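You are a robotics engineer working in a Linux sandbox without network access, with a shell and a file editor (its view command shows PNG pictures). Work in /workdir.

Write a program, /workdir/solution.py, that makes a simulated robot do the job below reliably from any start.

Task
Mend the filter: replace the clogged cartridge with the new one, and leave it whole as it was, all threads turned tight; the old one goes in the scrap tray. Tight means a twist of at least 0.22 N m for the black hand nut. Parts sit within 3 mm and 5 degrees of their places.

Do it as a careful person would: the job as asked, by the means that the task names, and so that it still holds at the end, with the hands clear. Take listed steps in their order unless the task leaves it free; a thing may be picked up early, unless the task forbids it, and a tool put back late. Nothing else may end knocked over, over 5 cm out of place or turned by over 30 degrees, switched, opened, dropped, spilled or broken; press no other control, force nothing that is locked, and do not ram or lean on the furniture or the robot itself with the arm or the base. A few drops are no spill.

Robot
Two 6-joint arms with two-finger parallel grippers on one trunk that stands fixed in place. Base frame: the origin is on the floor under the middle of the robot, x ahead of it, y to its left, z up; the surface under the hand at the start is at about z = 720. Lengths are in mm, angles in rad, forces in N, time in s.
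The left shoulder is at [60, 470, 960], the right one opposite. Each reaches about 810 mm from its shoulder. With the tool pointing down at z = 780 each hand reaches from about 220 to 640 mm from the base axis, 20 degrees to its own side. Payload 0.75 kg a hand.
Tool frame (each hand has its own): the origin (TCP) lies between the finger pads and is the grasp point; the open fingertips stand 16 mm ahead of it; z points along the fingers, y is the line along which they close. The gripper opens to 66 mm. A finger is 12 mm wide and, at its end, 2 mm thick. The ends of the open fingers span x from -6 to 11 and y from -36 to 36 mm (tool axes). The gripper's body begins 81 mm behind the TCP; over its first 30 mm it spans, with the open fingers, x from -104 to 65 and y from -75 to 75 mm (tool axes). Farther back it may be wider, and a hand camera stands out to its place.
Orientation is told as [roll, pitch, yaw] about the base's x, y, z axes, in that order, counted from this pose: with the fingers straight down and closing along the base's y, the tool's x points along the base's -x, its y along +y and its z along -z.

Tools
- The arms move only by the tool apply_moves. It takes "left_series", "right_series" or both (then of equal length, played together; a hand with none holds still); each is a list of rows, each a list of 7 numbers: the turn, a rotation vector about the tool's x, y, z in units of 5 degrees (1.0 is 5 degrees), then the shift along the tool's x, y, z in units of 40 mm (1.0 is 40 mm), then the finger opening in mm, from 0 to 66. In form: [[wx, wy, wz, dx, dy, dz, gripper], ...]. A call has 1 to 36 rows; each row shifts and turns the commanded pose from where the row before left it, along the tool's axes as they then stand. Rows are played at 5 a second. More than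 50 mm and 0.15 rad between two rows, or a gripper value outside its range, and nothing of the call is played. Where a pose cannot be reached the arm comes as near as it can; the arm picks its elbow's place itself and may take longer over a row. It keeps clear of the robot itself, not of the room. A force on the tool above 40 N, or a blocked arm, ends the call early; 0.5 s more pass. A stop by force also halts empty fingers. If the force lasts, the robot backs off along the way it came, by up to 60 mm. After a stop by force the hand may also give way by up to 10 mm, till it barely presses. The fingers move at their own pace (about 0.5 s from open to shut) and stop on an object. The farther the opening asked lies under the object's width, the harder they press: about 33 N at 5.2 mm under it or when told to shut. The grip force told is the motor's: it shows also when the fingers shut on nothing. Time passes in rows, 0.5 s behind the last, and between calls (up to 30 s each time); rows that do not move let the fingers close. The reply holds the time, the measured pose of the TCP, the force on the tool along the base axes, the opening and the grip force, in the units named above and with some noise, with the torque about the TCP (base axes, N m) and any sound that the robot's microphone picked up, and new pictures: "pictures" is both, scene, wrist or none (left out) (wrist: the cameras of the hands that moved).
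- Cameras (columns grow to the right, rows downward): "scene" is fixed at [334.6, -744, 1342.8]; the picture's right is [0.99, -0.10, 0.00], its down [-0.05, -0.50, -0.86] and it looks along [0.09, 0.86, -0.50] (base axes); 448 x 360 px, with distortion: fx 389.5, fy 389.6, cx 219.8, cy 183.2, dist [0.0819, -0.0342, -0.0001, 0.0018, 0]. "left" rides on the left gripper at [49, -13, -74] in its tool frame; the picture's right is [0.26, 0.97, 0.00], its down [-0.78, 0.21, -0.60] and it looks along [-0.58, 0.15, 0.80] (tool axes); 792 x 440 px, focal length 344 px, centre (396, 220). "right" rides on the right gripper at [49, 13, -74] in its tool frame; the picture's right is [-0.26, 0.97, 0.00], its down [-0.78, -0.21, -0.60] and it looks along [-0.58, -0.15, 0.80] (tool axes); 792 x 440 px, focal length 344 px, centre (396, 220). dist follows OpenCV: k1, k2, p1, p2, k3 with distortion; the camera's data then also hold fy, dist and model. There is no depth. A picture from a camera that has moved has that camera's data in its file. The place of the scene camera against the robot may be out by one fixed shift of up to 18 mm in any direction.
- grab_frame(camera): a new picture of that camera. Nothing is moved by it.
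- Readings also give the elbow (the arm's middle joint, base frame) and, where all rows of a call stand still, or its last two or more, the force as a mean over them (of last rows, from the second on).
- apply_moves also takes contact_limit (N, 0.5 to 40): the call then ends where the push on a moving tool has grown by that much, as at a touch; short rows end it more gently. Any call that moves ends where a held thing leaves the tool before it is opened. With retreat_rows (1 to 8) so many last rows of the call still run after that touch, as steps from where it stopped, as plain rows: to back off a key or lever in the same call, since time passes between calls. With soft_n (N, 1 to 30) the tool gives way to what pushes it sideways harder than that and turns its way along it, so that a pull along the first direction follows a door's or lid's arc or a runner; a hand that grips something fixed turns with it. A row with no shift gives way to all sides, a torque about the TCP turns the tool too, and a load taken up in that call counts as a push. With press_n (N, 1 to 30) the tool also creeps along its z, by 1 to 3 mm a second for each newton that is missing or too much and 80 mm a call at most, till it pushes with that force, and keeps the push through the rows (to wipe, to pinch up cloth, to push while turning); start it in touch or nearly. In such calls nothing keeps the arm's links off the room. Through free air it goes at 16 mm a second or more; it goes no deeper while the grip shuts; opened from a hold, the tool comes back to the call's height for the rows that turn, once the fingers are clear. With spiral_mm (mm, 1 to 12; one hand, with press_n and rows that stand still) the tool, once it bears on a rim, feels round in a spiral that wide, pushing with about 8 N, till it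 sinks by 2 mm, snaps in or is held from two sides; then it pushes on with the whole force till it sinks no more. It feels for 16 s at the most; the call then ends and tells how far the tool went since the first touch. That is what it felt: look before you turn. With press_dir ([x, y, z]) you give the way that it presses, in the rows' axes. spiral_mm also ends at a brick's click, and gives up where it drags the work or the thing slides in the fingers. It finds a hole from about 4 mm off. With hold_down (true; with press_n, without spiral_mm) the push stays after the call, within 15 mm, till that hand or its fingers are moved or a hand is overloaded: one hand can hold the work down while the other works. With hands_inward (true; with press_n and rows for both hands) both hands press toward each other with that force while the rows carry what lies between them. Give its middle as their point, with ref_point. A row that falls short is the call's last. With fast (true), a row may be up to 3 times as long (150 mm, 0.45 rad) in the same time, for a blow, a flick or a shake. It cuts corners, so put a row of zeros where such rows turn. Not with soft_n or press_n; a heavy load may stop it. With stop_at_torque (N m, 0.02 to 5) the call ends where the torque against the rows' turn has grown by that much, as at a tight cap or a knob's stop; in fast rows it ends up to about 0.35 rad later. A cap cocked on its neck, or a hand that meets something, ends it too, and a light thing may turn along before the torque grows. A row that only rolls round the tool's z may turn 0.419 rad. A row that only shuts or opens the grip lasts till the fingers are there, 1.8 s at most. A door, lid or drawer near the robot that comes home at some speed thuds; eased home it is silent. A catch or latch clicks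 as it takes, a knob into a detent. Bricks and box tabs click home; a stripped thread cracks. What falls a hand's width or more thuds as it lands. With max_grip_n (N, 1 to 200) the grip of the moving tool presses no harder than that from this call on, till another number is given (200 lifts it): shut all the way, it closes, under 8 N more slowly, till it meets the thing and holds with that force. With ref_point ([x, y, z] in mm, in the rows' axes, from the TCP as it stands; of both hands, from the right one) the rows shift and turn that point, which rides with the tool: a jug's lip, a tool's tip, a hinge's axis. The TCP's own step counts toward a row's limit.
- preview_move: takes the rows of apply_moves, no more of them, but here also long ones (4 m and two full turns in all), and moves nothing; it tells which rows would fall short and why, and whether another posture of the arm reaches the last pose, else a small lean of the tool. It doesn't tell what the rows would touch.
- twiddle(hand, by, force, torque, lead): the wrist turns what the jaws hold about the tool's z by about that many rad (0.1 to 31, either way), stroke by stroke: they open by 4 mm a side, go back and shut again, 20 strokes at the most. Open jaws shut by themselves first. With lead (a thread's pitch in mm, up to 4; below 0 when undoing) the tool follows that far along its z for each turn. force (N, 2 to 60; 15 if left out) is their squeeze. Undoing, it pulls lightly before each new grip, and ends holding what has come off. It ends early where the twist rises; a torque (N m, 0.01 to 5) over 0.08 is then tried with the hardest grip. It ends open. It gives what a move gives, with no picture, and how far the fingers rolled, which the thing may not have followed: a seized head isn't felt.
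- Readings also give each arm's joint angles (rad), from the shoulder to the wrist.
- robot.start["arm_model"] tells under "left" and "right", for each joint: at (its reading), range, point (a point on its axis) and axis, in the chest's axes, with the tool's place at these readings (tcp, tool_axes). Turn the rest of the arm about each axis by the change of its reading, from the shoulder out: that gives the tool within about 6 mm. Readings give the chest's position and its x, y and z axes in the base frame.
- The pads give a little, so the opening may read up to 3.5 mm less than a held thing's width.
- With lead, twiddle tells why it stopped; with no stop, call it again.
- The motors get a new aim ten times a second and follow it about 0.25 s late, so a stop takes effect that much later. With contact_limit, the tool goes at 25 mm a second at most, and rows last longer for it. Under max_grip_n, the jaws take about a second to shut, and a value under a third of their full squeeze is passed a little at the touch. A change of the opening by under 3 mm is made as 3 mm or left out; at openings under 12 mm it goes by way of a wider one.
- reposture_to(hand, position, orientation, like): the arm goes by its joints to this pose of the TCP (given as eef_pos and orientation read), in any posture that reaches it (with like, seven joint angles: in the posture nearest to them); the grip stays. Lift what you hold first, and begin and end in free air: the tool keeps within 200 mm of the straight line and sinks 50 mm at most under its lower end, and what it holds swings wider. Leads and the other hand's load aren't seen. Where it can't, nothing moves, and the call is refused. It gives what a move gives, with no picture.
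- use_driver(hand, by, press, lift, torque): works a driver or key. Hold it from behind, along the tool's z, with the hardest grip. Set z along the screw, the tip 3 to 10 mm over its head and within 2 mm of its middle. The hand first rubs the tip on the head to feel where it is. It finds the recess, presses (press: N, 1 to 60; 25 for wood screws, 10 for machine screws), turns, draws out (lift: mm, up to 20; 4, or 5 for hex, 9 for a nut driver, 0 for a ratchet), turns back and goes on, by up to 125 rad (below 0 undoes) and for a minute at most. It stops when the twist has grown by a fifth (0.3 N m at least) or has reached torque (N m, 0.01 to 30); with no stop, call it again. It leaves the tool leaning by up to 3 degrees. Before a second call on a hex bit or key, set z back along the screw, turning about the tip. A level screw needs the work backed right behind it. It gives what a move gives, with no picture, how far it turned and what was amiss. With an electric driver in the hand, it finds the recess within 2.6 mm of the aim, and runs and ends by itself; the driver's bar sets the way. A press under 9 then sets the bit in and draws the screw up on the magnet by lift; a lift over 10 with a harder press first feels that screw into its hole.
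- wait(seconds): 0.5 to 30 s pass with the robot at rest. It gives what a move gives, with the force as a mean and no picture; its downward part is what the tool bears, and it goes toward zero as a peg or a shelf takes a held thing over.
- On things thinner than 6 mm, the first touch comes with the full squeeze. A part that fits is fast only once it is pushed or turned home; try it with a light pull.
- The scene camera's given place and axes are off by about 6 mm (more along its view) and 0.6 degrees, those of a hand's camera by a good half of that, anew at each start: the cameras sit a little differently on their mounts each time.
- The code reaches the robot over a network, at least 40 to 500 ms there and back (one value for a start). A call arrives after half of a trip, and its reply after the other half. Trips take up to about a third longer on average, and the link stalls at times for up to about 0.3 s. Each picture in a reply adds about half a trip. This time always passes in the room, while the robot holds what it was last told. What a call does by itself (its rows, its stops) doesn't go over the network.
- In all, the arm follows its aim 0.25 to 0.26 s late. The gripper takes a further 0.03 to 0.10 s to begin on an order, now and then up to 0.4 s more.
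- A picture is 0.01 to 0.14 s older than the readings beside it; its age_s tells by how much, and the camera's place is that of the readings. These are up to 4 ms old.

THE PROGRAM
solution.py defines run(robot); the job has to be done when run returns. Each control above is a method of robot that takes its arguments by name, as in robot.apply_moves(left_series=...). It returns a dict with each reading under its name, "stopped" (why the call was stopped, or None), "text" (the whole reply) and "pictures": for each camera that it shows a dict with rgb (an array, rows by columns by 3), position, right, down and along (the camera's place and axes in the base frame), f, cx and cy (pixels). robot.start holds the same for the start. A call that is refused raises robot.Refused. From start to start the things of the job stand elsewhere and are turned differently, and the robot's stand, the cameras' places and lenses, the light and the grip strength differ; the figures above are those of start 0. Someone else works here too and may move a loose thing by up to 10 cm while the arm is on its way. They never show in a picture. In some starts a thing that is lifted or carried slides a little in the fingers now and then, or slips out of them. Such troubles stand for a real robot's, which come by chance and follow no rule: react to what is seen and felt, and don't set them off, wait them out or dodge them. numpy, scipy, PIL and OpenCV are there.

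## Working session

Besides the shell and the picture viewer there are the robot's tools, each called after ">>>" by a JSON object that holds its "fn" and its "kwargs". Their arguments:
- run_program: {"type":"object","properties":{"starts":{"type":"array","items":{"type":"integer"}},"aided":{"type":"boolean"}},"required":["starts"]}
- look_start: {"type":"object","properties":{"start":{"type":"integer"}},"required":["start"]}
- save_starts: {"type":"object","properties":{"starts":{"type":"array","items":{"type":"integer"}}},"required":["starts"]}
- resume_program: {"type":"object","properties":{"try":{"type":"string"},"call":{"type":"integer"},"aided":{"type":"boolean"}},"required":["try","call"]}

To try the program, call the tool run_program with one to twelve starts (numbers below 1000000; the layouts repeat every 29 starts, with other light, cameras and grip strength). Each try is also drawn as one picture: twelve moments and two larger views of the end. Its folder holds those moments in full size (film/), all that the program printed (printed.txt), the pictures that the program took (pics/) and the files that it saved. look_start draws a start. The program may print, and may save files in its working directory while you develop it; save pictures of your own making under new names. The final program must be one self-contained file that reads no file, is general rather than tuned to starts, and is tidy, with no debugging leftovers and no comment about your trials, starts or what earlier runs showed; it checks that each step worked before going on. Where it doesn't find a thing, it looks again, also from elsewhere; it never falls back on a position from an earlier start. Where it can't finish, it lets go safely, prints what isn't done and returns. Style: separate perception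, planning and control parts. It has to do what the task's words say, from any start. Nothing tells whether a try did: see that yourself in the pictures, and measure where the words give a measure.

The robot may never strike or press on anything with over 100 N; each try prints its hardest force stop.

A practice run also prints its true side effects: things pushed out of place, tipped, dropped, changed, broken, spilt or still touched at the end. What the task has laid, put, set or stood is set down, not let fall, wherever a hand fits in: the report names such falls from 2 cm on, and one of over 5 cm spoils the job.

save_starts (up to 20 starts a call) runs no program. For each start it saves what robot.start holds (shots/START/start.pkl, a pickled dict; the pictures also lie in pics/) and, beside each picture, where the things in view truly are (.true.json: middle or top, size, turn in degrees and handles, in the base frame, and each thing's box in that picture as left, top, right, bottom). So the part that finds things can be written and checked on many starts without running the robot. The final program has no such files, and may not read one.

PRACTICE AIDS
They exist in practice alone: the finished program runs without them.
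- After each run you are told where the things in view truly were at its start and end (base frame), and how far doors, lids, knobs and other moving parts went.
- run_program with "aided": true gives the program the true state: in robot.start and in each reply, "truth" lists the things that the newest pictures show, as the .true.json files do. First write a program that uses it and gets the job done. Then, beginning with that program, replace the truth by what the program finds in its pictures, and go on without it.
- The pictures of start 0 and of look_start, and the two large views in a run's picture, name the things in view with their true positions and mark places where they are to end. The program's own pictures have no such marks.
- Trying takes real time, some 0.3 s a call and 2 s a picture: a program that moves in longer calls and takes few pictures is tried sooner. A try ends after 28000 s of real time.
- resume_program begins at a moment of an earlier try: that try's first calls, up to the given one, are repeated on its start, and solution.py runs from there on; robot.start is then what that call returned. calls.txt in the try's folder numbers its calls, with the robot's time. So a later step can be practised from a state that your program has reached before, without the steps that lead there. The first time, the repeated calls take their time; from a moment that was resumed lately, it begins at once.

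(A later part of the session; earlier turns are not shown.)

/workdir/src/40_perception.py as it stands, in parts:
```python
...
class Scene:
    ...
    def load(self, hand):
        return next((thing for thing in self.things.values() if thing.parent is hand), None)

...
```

```bash
cd /workdir && cat src/72_handling.py src/80_main.py
```

```text
# ======================================================================================
# The job, part 2: taking things and standing them somewhere
# ======================================================================================

NUDGED = spread((1.0, 1.0, 0), (0, 0, 0.02))
SIDE_STEPS = np.array([(0, 0), (0, 0), (2, 0), (-2, 0), (0, 2), (0, -2), (3, 3), (-3, 3), (-3, -3), (3, -3)])

# The stretches of its way down the rod, in heights above its seat, on which a part can catch.
NARROWS = {"new cartridge": ((130, 106), (26, -12)), "housing": ((134, 92), (24, -12)), "nut": ((10, -12),)}


class Handling(Looking):
    def watch(self, arm, point):
        """Has the other hand look at what this one does, leaving it room to swing round."""
        return self.look_at(self.other(arm), point, 330, 0.42, margin=75)

    def holder(self, thing):
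        return self.arms[thing.parent.name] if isinstance(thing.parent, Hand) else None

    def withdraw(self, arm):
        """Gets a hand out from among the things, with what it holds."""
        arm.synchronise()
        load, tool = self.scene.load(arm.hand), arm.hand.pose()
        if load:
            arm.move(within_reach(arm.hand, raised(tool, max(0.0, CARRY_LEVEL - load.position()[2]))), 15)
        else:
            arm.fingers(66)
            if tool[2, 3] < CARRY_LEVEL + 40:
                arm.move(within_reach(arm.hand, backed(tool, 70)), 15)

    # ---- taking ----

    def approach(self, arm, thing, tool, opening):
        """Brings the fingers to a thing, checking on the way. False if the thing has moved meanwhile."""
        planned, entry, centre = thing.pose(), entry_depth(thing), UP * GRIP_HEIGHT[thing.name]

        def shift():
            return apply(thing.pose(), centre) - apply(planned, centre)

        def aim(back):
            return backed(pose(shift()) @ tool, back)

        self.rest(self.other(arm))
        arm.command_known = False
        for back in (entry + 65, entry):
            if back > entry and self.planner.clearance(arm.hand, [within_reach(arm.hand, aim(back))]) < 8:
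                continue
            self.travel(arm, within_reach(arm.hand, aim(back)))
            if thing not in self.look(arm):
                raise Lost(self.scene.root(thing), "is not seen")
            if np.linalg.norm(shift()) > 12 or lean(inverse(planned) @ thing.pose()) > 0.12:
                return False
        if opening != arm.opening:
            arm.fingers(opening)
        arm.settle(aim(entry - 2), 1.3, 4)
        arm.move(aim(entry - 24), 10)
        if not arm.settle(aim(entry - 24), 2, 4, tries=3):
            raise Trouble(f"the fingers do not go round the {thing.name}")
        arm.move(aim(0), 10)
        arm.settle(aim(0), 1.3, 2.5, tries=3)
        if arm.error(aim(0))[2] > 4 or np.hypot(*arm.error(aim(0))[:2]) > 4:
            raise Trouble(f"the fingers do not get down to their grip on the {thing.name}")
        return True

    def reach(self, thing, choose, opening=66.0):
        """Brings a hand to a thing, as choose() plans it for where it stands. Returns the arm and the plan."""
        for _ in range(4):
            choice = choose()
            if choice is None:
                raise Trouble(f"the {thing.name} cannot be reached")
            if self.approach(self.arms[choice[0].name], thing, choice[1], opening):
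                return self.arms[choice[0].name], choice
        raise Lost(self.scene.root(thing), "does not stay in its place")

    def grip(self, arm, thing):
        if abs(arm.fingers(0) - WIDTH[thing.name]) > (6 if thing.toppled() else 3.5):
            raise Lost(thing, "is not where the fingers have sought it")

    def lift(self, arm, thing):
        """Draws a gripped thing straight out of its place; or, if the filter would come along, leaves it there."""
        place, start, standing, foot = place_of(thing), arm.hand.pose(), thing.local, self.base.position()
        thing.taken_lying = thing.toppled()
        held = inverse(start) @ thing.pose()
        held[1, 3] -= apply(held, UP * GRIP_HEIGHT[thing.name])[1]  # the pads have centred it
        thing.reset(arm.hand, held, spread(1.0, (0.015, 0.015, 0.03)))
        heights, sags = ((10, 22), (8, 5)) if thing is self.nut else ((20, 42), (26, 18))
        for height in heights if place.on_rod else ():
            arm.move(raised(start, height), 4, free=False)
            self.base.loosen(NUDGED)
            sag = sags[0] if self.base in self.look(self.other(arm)) else sags[1]
            if arm.error(start)[2] < height - sag or np.linalg.norm(self.base.position() - foot) > 4:
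                arm.move(start, 4, free=False)
                thing.reset(self.base, standing, spread(0.5, (0.002, 0.002, 0.05)))
                return False
        arm.move(raised(start, place.headroom()), 15)
        self.look(arm)
        return True

    def nudge(self, thing):
        """Pushes a toppled thing some way out of a place where it cannot be taken, and finds it again."""
        arm, (_, start, end) = self.reach(thing, lambda: self.planner.nudging(thing), opening=0.0)
        arm.move(pose(arm.error(start)) @ end, 6, free=False)
        thing.local = pose((end - start)[:3, 3] * [0.5, 0.5, 0]) @ thing.local
        arm.move(within_reach(arm.hand, raised(arm.hand.pose(), 50)))
        arm.fingers(66)
        self.scene.forget(thing)
        self.find([thing])

    def take(self, thing, onward=None):
        """Takes a thing; if that can be, in a grasp with which it can be stood at the place. Returns the arm."""
        def choose():
            if thing.toppled():
                return self.planner.tipping(thing, onward)
            return self.planner.grasp(thing, place_of(thing), onward) or self.planner.relaying(thing, onward)

        for _ in range(6):
            if not thing.toppled() or choose():
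                break
            self.nudge(thing)
        arm, _ = self.reach(thing, choose)
        if thing.parent is self.base:
            self.watch(arm, thing.position() + UP * 60)
        self.grip(arm, thing)
        if not self.lift(arm, thing):
            raise Trouble(f"the {thing.name} does not come off")
        return arm

    def fetch(self, thing, place):
        """Gets a thing into a hand that can stand it at the place, by way of the table if need be."""
        for _ in range(6):
            arm = self.holder(thing) or self.take(thing, place)
            if self.planner.suits(arm.hand, thing, place):
                return arm
            self.park(arm, thing, place)
        raise Trouble(f"the place for the {thing.name} cannot be reached")

    # ---- standing ----

    def standing(self, thing, place, height=0.0, aside=(0, 0)):
        """The tool pose, turned least from the present one, that has the held thing in its posture over the place."""
        posture = place.posture(thing, inverse(thing.local))
        frame = pose(place.position() + np.r_[aside, height], righted(thing.pose() @ inverse(posture)))
        return frame @ posture @ inverse(thing.local)

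    def hover(self, arm, thing, place):
        """Moves a held thing to the carrying level over a place."""
        tool = self.planner.placing(arm.hand, thing, place)[1]
        if tool is None:
            raise Trouble(f"the place for the {thing.name} cannot be reached")
        self.rest(self.other(arm))
        above = within_reach(arm.hand, raised(tool, CARRY_LEVEL - place.position()[2]))
        self.go(arm, self.planner.way_over(arm.hand, thing, above))

    def carry(self, arm, thing, place):
        """Carries a held thing to above a place, and makes sure that the place is still there."""
        for _ in range(4):
            planned = place.position()
            self.hover(arm, thing, place)
            seen = self.look(arm)
            if thing.taken_lying and thing not in seen:
                raise Lost(thing, "does not show as it was gripped")
            if place.on_rod or place.support and place.support not in seen:
                seen += self.watch(arm, planned + UP * (100 if place.on_rod else 30))
            if place.support and place.support not in seen:
                raise Lost(place.support, "is not seen")
            if np.linalg.norm(place.position() - planned) < 10:
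                return
        raise Lost(place.support, "does not stay in its place")

    def line_up(self, arm, thing, place, height, aside):
        """Holds a thing upright at a height over its place on the rod, as both cameras see it."""
        arm.move(self.standing(thing, place, height, aside), 12)
        for _ in range(4):
            thing.loosen(spread(0.4, 0.004))
            if self.base not in self.look(arm) + self.look(self.other(arm)):
                raise Lost(self.base, "is not seen")
            tool, foot = self.standing(thing, place, height, aside), thing.local[:3, 3]
            far = np.hypot(*arm.error(tool, foot)[:2]) > 2.5 or lean(thing.pose()) > 0.03
            if arm.settle(tool, 0.9, 2.5, foot) and not far:
                return

    def height_over(self, arm, thing, place):
        """How far a held thing is above its place on the rod, as the other hand sees it."""
        thing.loosen(spread((0.5, 0.5, 2.0), 0.004))
        self.base.loosen(NUDGED)
        self.look(arm)
        self.look(self.other(arm))
        return thing.position()[2] - place.position()[2]

    def mount(self, arm, thing, place):
        """Lets a held thing down the rod until it bears on its place; where it catches, tries a little to each side."""
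        for top, bottom in NARROWS[thing.name]:
            for aside in SIDE_STEPS:
                self.line_up(arm, thing, place, top, aside)
                stopped = arm.lower(self.standing(thing, place, bottom, aside), -bottom, 9 if bottom > 0 else 4.5)
                if not stopped and bottom > 0 or stopped and abs(self.height_over(arm, thing, place)) < 2:
                    break
            else:
                raise Lost(thing, "does not go home")

    def set_down(self, arm, thing, place):
        """Lets a held thing down until the table or the tray bears it."""
        arm.move(self.standing(thing, place, 45))
        self.look(arm)
        arm.move(self.standing(thing, place, 7), 10)
        if not arm.lower(self.standing(thing, place, -20), 20) or arm.error(self.standing(thing, place))[2] > 14:
            raise Lost(thing, "does not come to stand")

    def leave(self, thing, place):
        """From now on a held thing is reckoned as standing at the place."""
        frame = self.standing(thing, place) @ thing.local
        frame[:2, 3] = thing.position()[:2]
        if place.support:
            sigma = spread((1, 1, 0.5) if place.on_rod else (2, 2, 0), (0, 0, 0.05))
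            thing.reset(place.support, inverse(place.support.pose()) @ frame, sigma)
        else:
            thing.reset(None, frame)
            thing.loosen_on_table(2, 0.05)
        thing.disturbed &= place.support is None

    def let_go(self, arm, thing):
        """Opens the fingers, draws them off a thing and checks that it has stayed."""
        arm.relax()
        arm.fingers(66)
        arm.move(within_reach(arm.hand, backed(arm.hand.pose(), entry_depth(thing) + 6)), 15)
        if thing not in self.look(arm):
            raise Lost(self.scene.root(thing), "is not seen")

    def put(self, arm, thing, place):
        self.carry(arm, thing, place)
        (self.mount if place.on_rod else self.set_down)(arm, thing, place)
        self.leave(thing, place)
        self.let_go(arm, thing)

    def free_spot(self, arm, thing, onward=None):
        spot = self.planner.parking(arm.hand, thing, onward) or self.planner.parking(arm.hand, thing)
        if spot is None:
            raise Trouble(f"there is no free place for the {thing.name}")
        return spot

    def park(self, arm, thing, onward=None):
        """Puts a held thing on a free spot of the table, from which it can be brought to the onward place."""
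        self.put(arm, thing, self.free_spot(arm, thing, onward))

    def lay_down(self, arm, thing):
        """Lets a thing that may sit askew in the fingers down onto the table by touch alone, to be taken anew."""
        spot = self.free_spot(arm, thing)
        self.hover(arm, thing, spot)
        tool = self.standing(thing, spot)
        lowest = min(apply(tool, part.points)[:, 2].min() for part in hand_parts(66.0))
        arm.move(raised(tool, TABLE + thing.height + 10 - tool[2, 3]))
        arm.lower(raised(tool, TABLE + 4 - lowest), 0)
        self.scene.forget(thing)
        arm.relax()
        self.withdraw(arm)

    def shift_filter(self, shifts):
        """Slides the filter by one of the shifts that shifts() offers, held low so that it does not tip."""
        arm, (_, _, shift) = self.reach(self.base, lambda: self.planner.shifting(shifts()))
        self.grip(arm, self.base)
        start = arm.hand.pose()
        try:
            arm.move(pose(shift) @ start, 4, free=False)
        finally:
            self.shifted += arm.error(start) * [1, 1, 0]
            self.base.local = pose(arm.error(start) * [1, 1, 0]) @ self.base.local
            self.base.loosen(spread((5, 5, 0), (0, 0, 0.05)))
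        reckoned = self.base.position()
        self.let_go(arm, self.base)
        self.shifted += self.base.position() - reckoned


# ======================================================================================
# The job, part 4: the steps in their order, and what to do when one fails
# ======================================================================================

class Job(Threading):
    def seat(self, thing):
        return Place(self.base, UP * SEATS[thing.name])

    def bring(self, thing, place):
        if thing.parent is not place.support or thing.position()[2] - place.position()[2] > 3:
            self.put(self.fetch(thing, place), thing, place)

    def remove_nut(self):
        if self.nut.parent is self.base:
            self.bring_near()
            self.undo(self.reach_nut())
        if self.holder(self.nut):
            self.park(self.holder(self.nut), self.nut, self.seat(self.nut))

    def remove_housing(self):
        if self.housing.parent:
            self.park(self.holder(self.housing) or self.take(self.housing), self.housing, self.seat(self.housing))

    def scrap_old(self):
        off_middle = np.hypot(*(self.old.middle() - self.tray.position())[:2])
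        if self.holder(self.old) or off_middle > 50:
            self.bring(self.old, Place(self.tray, UP * TRAY_FLOOR))

    def fit_new(self):
        self.bring(self.new, self.seat(self.new))

    def fit_housing(self):
        self.bring(self.housing, self.seat(self.housing))

    def fit_nut(self):
        if not self.holder(self.nut):
            self.bring_near()
        if self.nut.parent is self.base:
            arm = self.reach_nut()
            self.regrip(arm, -SWING)
        else:
            arm = self.start_thread()
        if not self.do_up(arm):
            self.undo(arm)
            raise Trouble("the nut does not go down on its thread")
        self.turn_back(arm)
        self.let_go(arm, self.nut)

    def clear_hands(self):
        for arm in self.arms.values():
            self.rest(arm)

    def recover(self, trouble):
        """Gets the hands clear and finds again what is lost."""
        for arm in self.arms.values():
            self.withdraw(arm)
        if isinstance(trouble, Lost) and self.holder(trouble.thing):
            self.lay_down(self.holder(trouble.thing), trouble.thing)
        elif isinstance(trouble, Lost):
            self.scene.forget(trouble.thing)
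        self.find([thing for thing in self.needed if not thing.known and thing.parent is None])

    def attempt(self, step):
        """Does a step; each one can be begun again from wherever it has failed."""
        trouble = None
        for _ in range(8):
            try:
                if trouble:
                    self.recover(trouble)
                return step()
            except (Trouble, self.rig.robot.Refused) as error:
                print(f"Trouble: {error}")
                trouble = error
            if isinstance(trouble, Missing):
                break
        raise trouble

    def give_up(self):
        """Stands what is held on the table, lets go and gets the hands clear."""
        for arm in self.arms.values():
            try:
                self.withdraw(arm)
                if self.scene.load(arm.hand):
                    self.park(arm, self.scene.load(arm.hand))
                self.rest(arm)
            except (Trouble, self.rig.robot.Refused) as error:
                print(f"The {arm.side} hand could not get clear: {error}")

    def mend(self):
        steps = [("set the cameras up", self.calibrate), ("find the parts", self.survey),
                 ("take the nut off", self.remove_nut),
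                 ("take the housing off", self.remove_housing), ("put the old cartridge in the tray", self.scrap_old),
                 ("put the new cartridge in", self.fit_new), ("put the housing on", self.fit_housing),
                 ("do the nut up tight", self.fit_nut), ("put the filter back in its place", self.put_back),
                 ("get the hands clear", self.clear_hands)]
        undone = []
        for index, (name, step) in enumerate(steps):
            try:
                self.attempt(step)
            except (Trouble, self.rig.robot.Refused):
                self.give_up()
                if step != self.scrap_old or self.old.parent not in (None, self.tray):
                    undone += [later for later, _ in steps[index:]]
                    break
                undone.append(name)  # the old cartridge is off the rod, so the filter can still be made whole
            if step == self.scrap_old:
                self.needed = [self.base, self.housing, self.nut, self.new]
        print("Not done: " + "; ".join(undone) + "." if undone else "The filter is mended.")


def run(robot):
    Job(robot).mend()
```

```bash
cd /workdir && cat src/74_threading.py; cat dev/mk.sh; cat dev/inject3.py; cat dev/core.py | head -80
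```

```text
# ======================================================================================
# The job, part 3: undoing the nut and doing it up
# ======================================================================================

LEAD = THREAD_PITCH / (2 * np.pi)
SWING = 2.6  # the hand rolls so far to either side
TIGHT = 0.42  # N m at the wrist: 0.22 are asked for, and the wrist's friction and noise take up to 0.1
TIGHT_ENOUGH = 0.33  # where the twist gets no higher, because the pads or the base slip
LOOSE = 0.2  # a nut that runs freely stays under this
DRAGGING = 0.12  # with much more than this, the nut would spin the base
SEAT_STIFFNESS = 1.3  # N m for each rad, once the nut bears on the housing


class Threading(Handling):
    """The upright hand turns the nut with its last joint; positive angles do it up."""

    def nut_height(self):
        return self.nut.local[2, 3] - SEATS["nut"]

    def bring_near(self):
        """Moves the filter closer if it stands too far off for an upright hand to turn the nut."""
        for _ in range(4):
            if min(range_to(hand, self.base.position()) for hand in self.scene.hands.values()) < TURNING_RANGE:
                return
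            self.shift_filter(self.planner.shifts_into_range)
        raise Trouble("the filter cannot be brought within reach")

    def put_back(self):
        """Moves the filter back to where it stood, if it has been brought closer or has wandered."""
        for _ in range(3):
            if np.linalg.norm(self.shifted) > 15:
                self.shift_filter(lambda: [-self.shifted])

    def stroke_pose(self, hand, roll=0.0):
        centre = self.nut.position() + UP * GRIP_HEIGHT["nut"]
        return tool_pose(centre, heading_to(hand, centre), roll=roll)

    def stroke_angle(self, arm):
        across = self.stroke_pose(arm.hand)[:3, :3].T @ arm.hand.pose()[:3, 0]
        return np.arctan2(across[1], across[0])

    def reach_nut(self):
        def choose():
            hand = self.nearest(self.nut.position())[0].hand
            return (hand, self.stroke_pose(hand)) if reachable(hand, self.stroke_pose(hand)) else None

        arm, _ = self.reach(self.nut, choose)
        self.watch(arm, self.base.position() + UP * 110)
        return arm

    def turn_nut(self, arm, angle, pace=0.41, **options):
        """Rolls the gripping hand, and takes it that the nut has followed. Returns whether it was stopped."""
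        start = arm.joints()[5]
        stopped = arm.roll(angle, pace, **options)
        turned, height = arm.joints()[5] - start, self.nut_height()
        drop = np.clip(turned * LEAD, min(0.0, height - THREAD_LENGTH), max(0.0, height))
        self.nut.local = pose(UP * -drop) @ self.nut.local @ pose(turn=UP * -turned)
        self.nut.loosen(spread((0.1, 0.1, 0.05 + 0.04 * abs(turned)), (0, 0, 0.03)))
        self.base.loosen(NUDGED * min(1.0, abs(turned)))
        return bool(stopped)

    def regrip(self, arm, roll):
        """Takes a new grip on the nut, with the hand rolled to an angle."""
        arm.fingers(52)
        if not arm.command_known:
            arm.synchronise()
        arm.roll(roll - self.stroke_angle(arm))
        foot = self.base.position()
        if self.nut not in self.look(arm):
            raise Lost(self.base, "is not seen")
        self.shifted += self.base.position() - foot
        arm.settle(self.stroke_pose(arm.hand, self.stroke_angle(arm)), 1.0, 2.0)
        self.grip(arm, self.nut)

    def break_loose(self, arm):
        """Starts the nut, bearing down so that the base does not spin instead; if it does, it is turned back."""
        for push in (12, 22):
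            self.regrip(arm, SWING)
            arm.bear_down(push)
            self.turn_nut(arm, -0.45, 0.08)
            loose = abs(arm.twist()) < LOOSE
            if not loose:
                self.turn_nut(arm, 0.45, 0.08)
            arm.relax()
            if loose:
                return
        raise Trouble("the nut does not come loose")

    def nut_is_up(self):
        return self.nut_height() > THREAD_LENGTH - 1.5

    def undo(self, arm):
        """Turns the nut off its thread and lifts it. A nut that seems merely to rest on the rod is tried first."""
        if self.nut_is_up():
            self.regrip(arm, 0.0)
            if self.lift(arm, self.nut):
                return
        elif self.nut_height() < 2.5:
            self.break_loose(arm)
        left = (THREAD_LENGTH - self.nut_height()) / LEAD + SWING
        for _ in range(16):
            # An odd stroke comes first, so that the nut leaves the thread in the middle of a whole one.
            stroke = left % (2 * SWING) if left > 2 * SWING and left % (2 * SWING) > 0.5 else 2 * SWING
            self.regrip(arm, stroke - SWING)
            start = arm.joints()[5]
            if left > stroke + SWING:
                arm.bear_down(7)
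            stuck = self.turn_nut(arm, -stroke, stop_at_torque=DRAGGING)
            left -= start - arm.joints()[5]
            arm.relax()
            if left < 0.6 or stuck and self.nut_is_up():
                self.look(self.other(arm))
                if self.lift(arm, self.nut):
                    return
            if stuck:
                self.break_loose(arm)
        raise Trouble("the nut does not come off")

    def start_thread(self):
        """Sets the nut on the rod, with the hand rolled back for a stroke. Returns the arm."""
        place = Place(self.base, UP * (SEATS["nut"] + THREAD_LENGTH))
        arm = self.fetch(self.nut, place)
        self.carry(arm, self.nut, place)
        arm.roll(-SWING - arm.joints()[5])
        self.mount(arm, self.nut, place)
        self.leave(self.nut, place)
        return arm

    def run_down(self, arm):
        """Turns the gripped nut, stroke by stroke, until it meets resistance. False if it never does."""
        for _ in range(12):
            arm.bear_down(7)
            pace = 0.41 if self.nut_height() > 2 else 0.2
            met = self.turn_nut(arm, 2 * SWING, pace, stop_at_torque=DRAGGING) or arm.twist() > LOOSE
            arm.relax()
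            self.regrip(arm, -SWING)
            if met:
                return True
        return False

    def tighten(self, arm):
        """Winds the gripped nut on in short steps until it is tight. False if it turns on freely."""
        arm.bear_down(12)
        start, step, twists, tight = arm.joints()[5], 0.07, [0.0], False
        while not tight and arm.joints()[5] - start < 1.0:
            self.turn_nut(arm, step, 0.08)
            twists.append(arm.twist())
            tight = twists[-1] >= TIGHT or min(twists[-3:]) >= TIGHT_ENOUGH
            step = np.clip((TIGHT + 0.06 - twists[-1]) / SEAT_STIFFNESS, 0.06, 0.2)
        arm.relax()
        return tight

    def turn_back(self, arm):
        """Undoing can walk the loose base round; the tight nut, still gripped, turns it back."""
        angle = rotvec(self.base.pose()[:3, :3] @ self.first_turn.T)[2]
        if 0.25 < angle < 2.5:
            arm.roll(angle, 0.08)
            self.base.local = self.base.local @ pose(turn=UP * -angle)
            self.base.loosen(spread((3, 3, 0), (0, 0, 0.1)))

    def do_up(self, arm):
        """Runs the gripped nut down and tightens it. False if it does not go down or stays loose."""
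        for _ in range(3):
            if not self.run_down(arm):
                return False
            if self.tighten(arm):
                return self.nut_height() < 2.5
            self.regrip(arm, -SWING)
        return False
#!/bin/bash
cd /workdir; cat src/*.py dev/devlog.py dev/devfit.py "$@" > solution.py; python3 -c "import solution" && date
# dev only: drop one part again and again, tilted and moving, and let the job's own recovery fetch it
NAME='housing'; WORD='housing'; N=3; ST={}
def tr(rig,word):
    for k in range(len(rig.robot.log)-1,0,-1):
        for t in rig.robot.log[k][2].get('truth') or []:
            if word in t['name'] and 'centre' in t: return '%s t%s'%([int(x) for x in t['centre']],t.get('tilt'))
_li=Handling.lift
def _lift(s,arm,thing):
    ST['left']=None
    if thing.name==NAME and ST['armed']: ST['left']=ST['rng'].uniform(190,350) if thing.parent is s.base else ST['rng'].uniform(70,260)
    return _li(s,arm,thing)
Handling.lift=_lift
_fo=Arm.follow
def _follow(s,path,**k):
    t=s.rig.scene.load(s.hand)
    if t and ST.get('left'):
        p=s.hand.position()
        for i,T in enumerate(path):
            ST['left']-=np.linalg.norm(T[:3,3]-p); p=T[:3,3]
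            if ST['left']<=0:
                ST['left']=None; ST['armed']=False; a=ST['rng'].uniform(0,6.28); T2=T@pose(turn=np.array([np.cos(a),np.sin(a),0])*.22)
                over=np.hypot(*(T[:3,3]-s.rig.scene.things['base'].position())[:2])<70
                _fo(s,path[:i+1]+([T2] if reachable(s.hand,T2) and not over else []),**k); print('The DROP',t.position().round().astype(int).tolist(),'#%d'%len(s.rig.robot.log))
                s.fingers(min(66,WIDTH[t.name]+7)); s.fingers(0); return
    return _fo(s,path,**k)
Arm.follow=_follow
_rc=Job.recover
def _rec2(s,t):
    _rc(s,t)
    if isinstance(t,Lost) and t.thing.name==NAME:
        e=t.thing.middle().round().astype(int).tolist(); print('The found',e,'t%d'%np.degrees(lean(t.thing.pose())),'true',tr(s.rig,WORD))
Job.recover=_rec2
_nu=Handling.nudge
def _nudge(s,t):
    try: _nu(s,t)
    finally: print('The nudge #%d'%len(s.rig.robot.log),tr(s.rig,WORD))
Handling.nudge=_nudge
def mend(J):
    ST.update(armed=False,rng=np.random.default_rng(int(abs(J.rig.robot.start['left_eef_pos'][0])*10+abs(J.rig.robot.start['right_eef_pos'][1])*1000)))
    try:
        for step in (J.calibrate,J.survey,J.remove_nut): J.attempt(step)
        ST['armed']=True; J.attempt(J.remove_housing)
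        for k in range(N-1):
            ST['armed']=True
            def again():
                a=J.fetch(J.housing,J.seat(J.housing))
                if ST['armed']: J.carry(a,J.housing,J.seat(J.housing))
                J.park(a,J.housing,J.seat(J.housing))
            J.attempt(again); print('The ok')
    except Trouble as e: print('Not',e)
Job.mend=mend
import glob,pickle,sys,json,time
for _f in sorted(glob.glob('/workdir/src/*.py')): exec(compile(open(_f).read(),_f,'exec'))
np.set_printoptions(precision=1, suppress=True, linewidth=200)
def load(run):
    L=pickle.load(open(glob.glob(f'/workdir/runs/{run}*/log.pkl')[0],'rb'))
    return L
def rgb(p): return dict(p,rgb=cv2.imdecode(p['png'],1)[...,::-1].copy()) if 'png' in p else p
def reading(d,h): return pose(d[h+'_eef_pos'],Rotation.from_euler('xyz',d[h+'_orientation']).as_matrix()@FINGERS_DOWN)
def draw(S,view,things=None,s=1,gain=1.2,label=''):
    im=cv2.resize(np.clip(view.image[...,::-1]*gain,0,255).astype(np.uint8),None,fx=s,fy=s,interpolation=cv2.INTER_CUBIC)
    m=cv2.resize(view.clear.astype(np.uint8),None,fx=s,fy=s)==0; im[m]=im[m]*0.7+np.array([40,0,40])
    things=things or [t for t in S.things.values() if t.known]+[view.hand]
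    for t,c,P,px,n in Fit(view,things,S.solids()).arcs():
        d,ok=view.edges(px,n,c.colour,2); ok=ok*(np.abs(d)<1.2)
        for p,o in zip(px,ok): cv2.circle(im,tuple(np.int32(((p+.5)*s-.5)*16)),14,(0,255,0) if o>.9 else (255,200,0) if o else (0,0,255),-1,16,4)
    im=im[::-1,::-1].copy(); cv2.putText(im,label,(3,14),0,.5,(0,255,255),1); return im
def sheet(ims,cols=2,f='/workdir/dev/m.png',sc=1):
    ims=[cv2.resize(i,None,fx=sc,fy=sc,interpolation=cv2.INTER_AREA) for i in ims]
    H=max(i.shape[0] for i in ims);W=max(i.shape[1] for i in ims)
    ims=[np.pad(i,((0,H-i.shape[0]),(0,W-i.shape[1]),(0,0))) for i in ims]
    while len(ims)%cols: ims.append(ims[0]*0)
    cv2.imwrite(f,np.vstack([np.hstack(ims[i:i+cols]) for i in range(0,len(ims),cols)]))
def yaw(T): return np.degrees(np.arctan2(T[1,0],T[0,0]))
def at(L,i):
    """Scene and view at log entry i (a look)."""
    d=L[i][2]; st=[n['state'] for n in L[i][2].get('notes',[]) if 'state' in n]
    j=i
    while not st: j-=1; st=[n['state'] for n in L[j][2].get('notes',[]) if 'state' in n]
    st=st[-1]; S=Scene(); F=S.belief.frames; S.belief.covariance=st['cov'].astype(float)
    for f,(p,l) in zip(F,st['frames']): f.parent=None if p is None else F[p]; f.local=l
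    for t,k in zip(S.things.values(),st['known']): t.known=k
    for t,k in zip(S.things.values(),st.get('disturbed',())): t.disturbed=k
    if 'depths' in st: S.table.bare=st['bare'].copy(); S.table.depths=st['depths'].copy()
    else: k=(S.table.bare.shape[0]-st['bare'].shape[0])//2; S.table.bare[k:k+st['bare'].shape[0],:st['bare'].shape[1]]=st['bare']
    for h,r,g in zip(S.hands.values(),st['readings'],st['gaps']): h.linkage.reading=r; h.gap=g
    (c,p),=d['pictures'].items()
    if j!=i: return S,S.view(c,rgb(p))
    return S,View(rgb(p),S.hands[c],S.wood[c])
def zoom(S,v,X,half,size=400,over=True,gain=1.6):
    c,z=v.project(np.array(X,float)); w=int(half*v.focal/z); s=size/2/w
    M=np.array([[s,0,size/2-c[0]*s],[0,s,size/2-c[1]*s]]); im=cv2.warpAffine(np.clip(v.image[...,::-1]*gain,0,255).astype(np.uint8),M,(size,size),flags=cv2.INTER_CUBIC)
    if over:
        for t,col,P,px,n in Fit(v,[t for t in S.things.values() if t.known],S.solids()).arcs():
            d,ok=v.edges(px,n,col.colour,2); ok=ok*(np.abs(d)<1.2)
            for p,o in zip(px,ok): cv2.circle(im,tuple(np.int32((M@np.r_[p,1])*16)),18,(0,255,0) if o>.9 else (255,200,0) if o else (0,0,255),-1,16,4)
    return im[::-1,::-1].copy()
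def table_at(L,upto):
    T=Table()
    for i,(nm,kw,d) in enumerate(L[:upto]):
        st=[n['state'] for n in d.get('notes',[]) if 'state' in n]
        if st and any(st[-1]['known']): T.note(at(L,i)[1])
    return T
```

```bash
cd /workdir && grep -h -i -E "robot's body|blocked|meet" runs/050_start3011/trace.txt runs/050_start3022/trace.txt runs/050_start3023/trace.txt | cut -c1-260 | head -20; cat start0/pics/000_scene.json | head -40; python3 - <<'E'
import cv2
im=cv2.imread('/workdir/start0/pics/000_scene.png'); print(im.shape)
import glob
print(glob.glob('/workdir/runs/050_start3011/film/*')[:20])
E
```

```text
Trouble: the left arm was stopped: stopped in row 1 (left hand): the arm was blocked (hand on the robot's body); the commanded pose is now the measured one
Not the left arm was stopped: stopped in row 1 (left hand): the arm was blocked (hand on the robot's body); the commanded pose is now the measured one
{"position": [334.6, -744.0, 1342.8], "right": [0.9948, -0.1014, 0.0], "down": [-0.0511, -0.5018, -0.8635], "along": [0.0876, 0.859, -0.5044], "f": 389.5, "cx": 219.8, "cy": 183.2, "fy": 389.6, "dist": [0.0819, -0.0342, -0.0001, 0.0018, 0], "model": "radial", "age_s": 0.048}(360, 448, 3)
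['/workdir/runs/050_start3011/film/07_231s.png', '/workdir/runs/050_start3011/film/05_158s.png', '/workdir/runs/050_start3011/film/08_292s.png', '/workdir/runs/050_start3011/film/09_364s.png', '/workdir/runs/050_start3011/film/04_123s.png', '/workdir/runs/050_start3011/film/10_450s.png', '/workdir/runs/050_start3011/film/06_186s.png', '/workdir/runs/050_start3011/film/00_0s.png', '/workdir/runs/050_start3011/film/11_527s.png', '/workdir/runs/050_start3011/film/02_71s.png', '/workdir/runs/050_start3011/film/01_40s.png', '/workdir/runs/050_start3011/film/03_97s.png']
```

```bash
cd /workdir && python3 - <<'E'
import cv2,numpy as np,json
j=json.load(open('start0/pics/000_scene.json'))
im=cv2.imread('start0/pics/000_scene.png'); s=im.shape[1]/448
big=cv2.resize(im,None,fx=2.5/s,fy=2.5/s,interpolation=cv2.INTER_CUBIC)
big=np.clip(big.astype(float)**0.7*255**0.3,0,255).astype(np.uint8)
cv2.imwrite('dev/m.png',big[:,:700])
E
```

```text
(no output)
```

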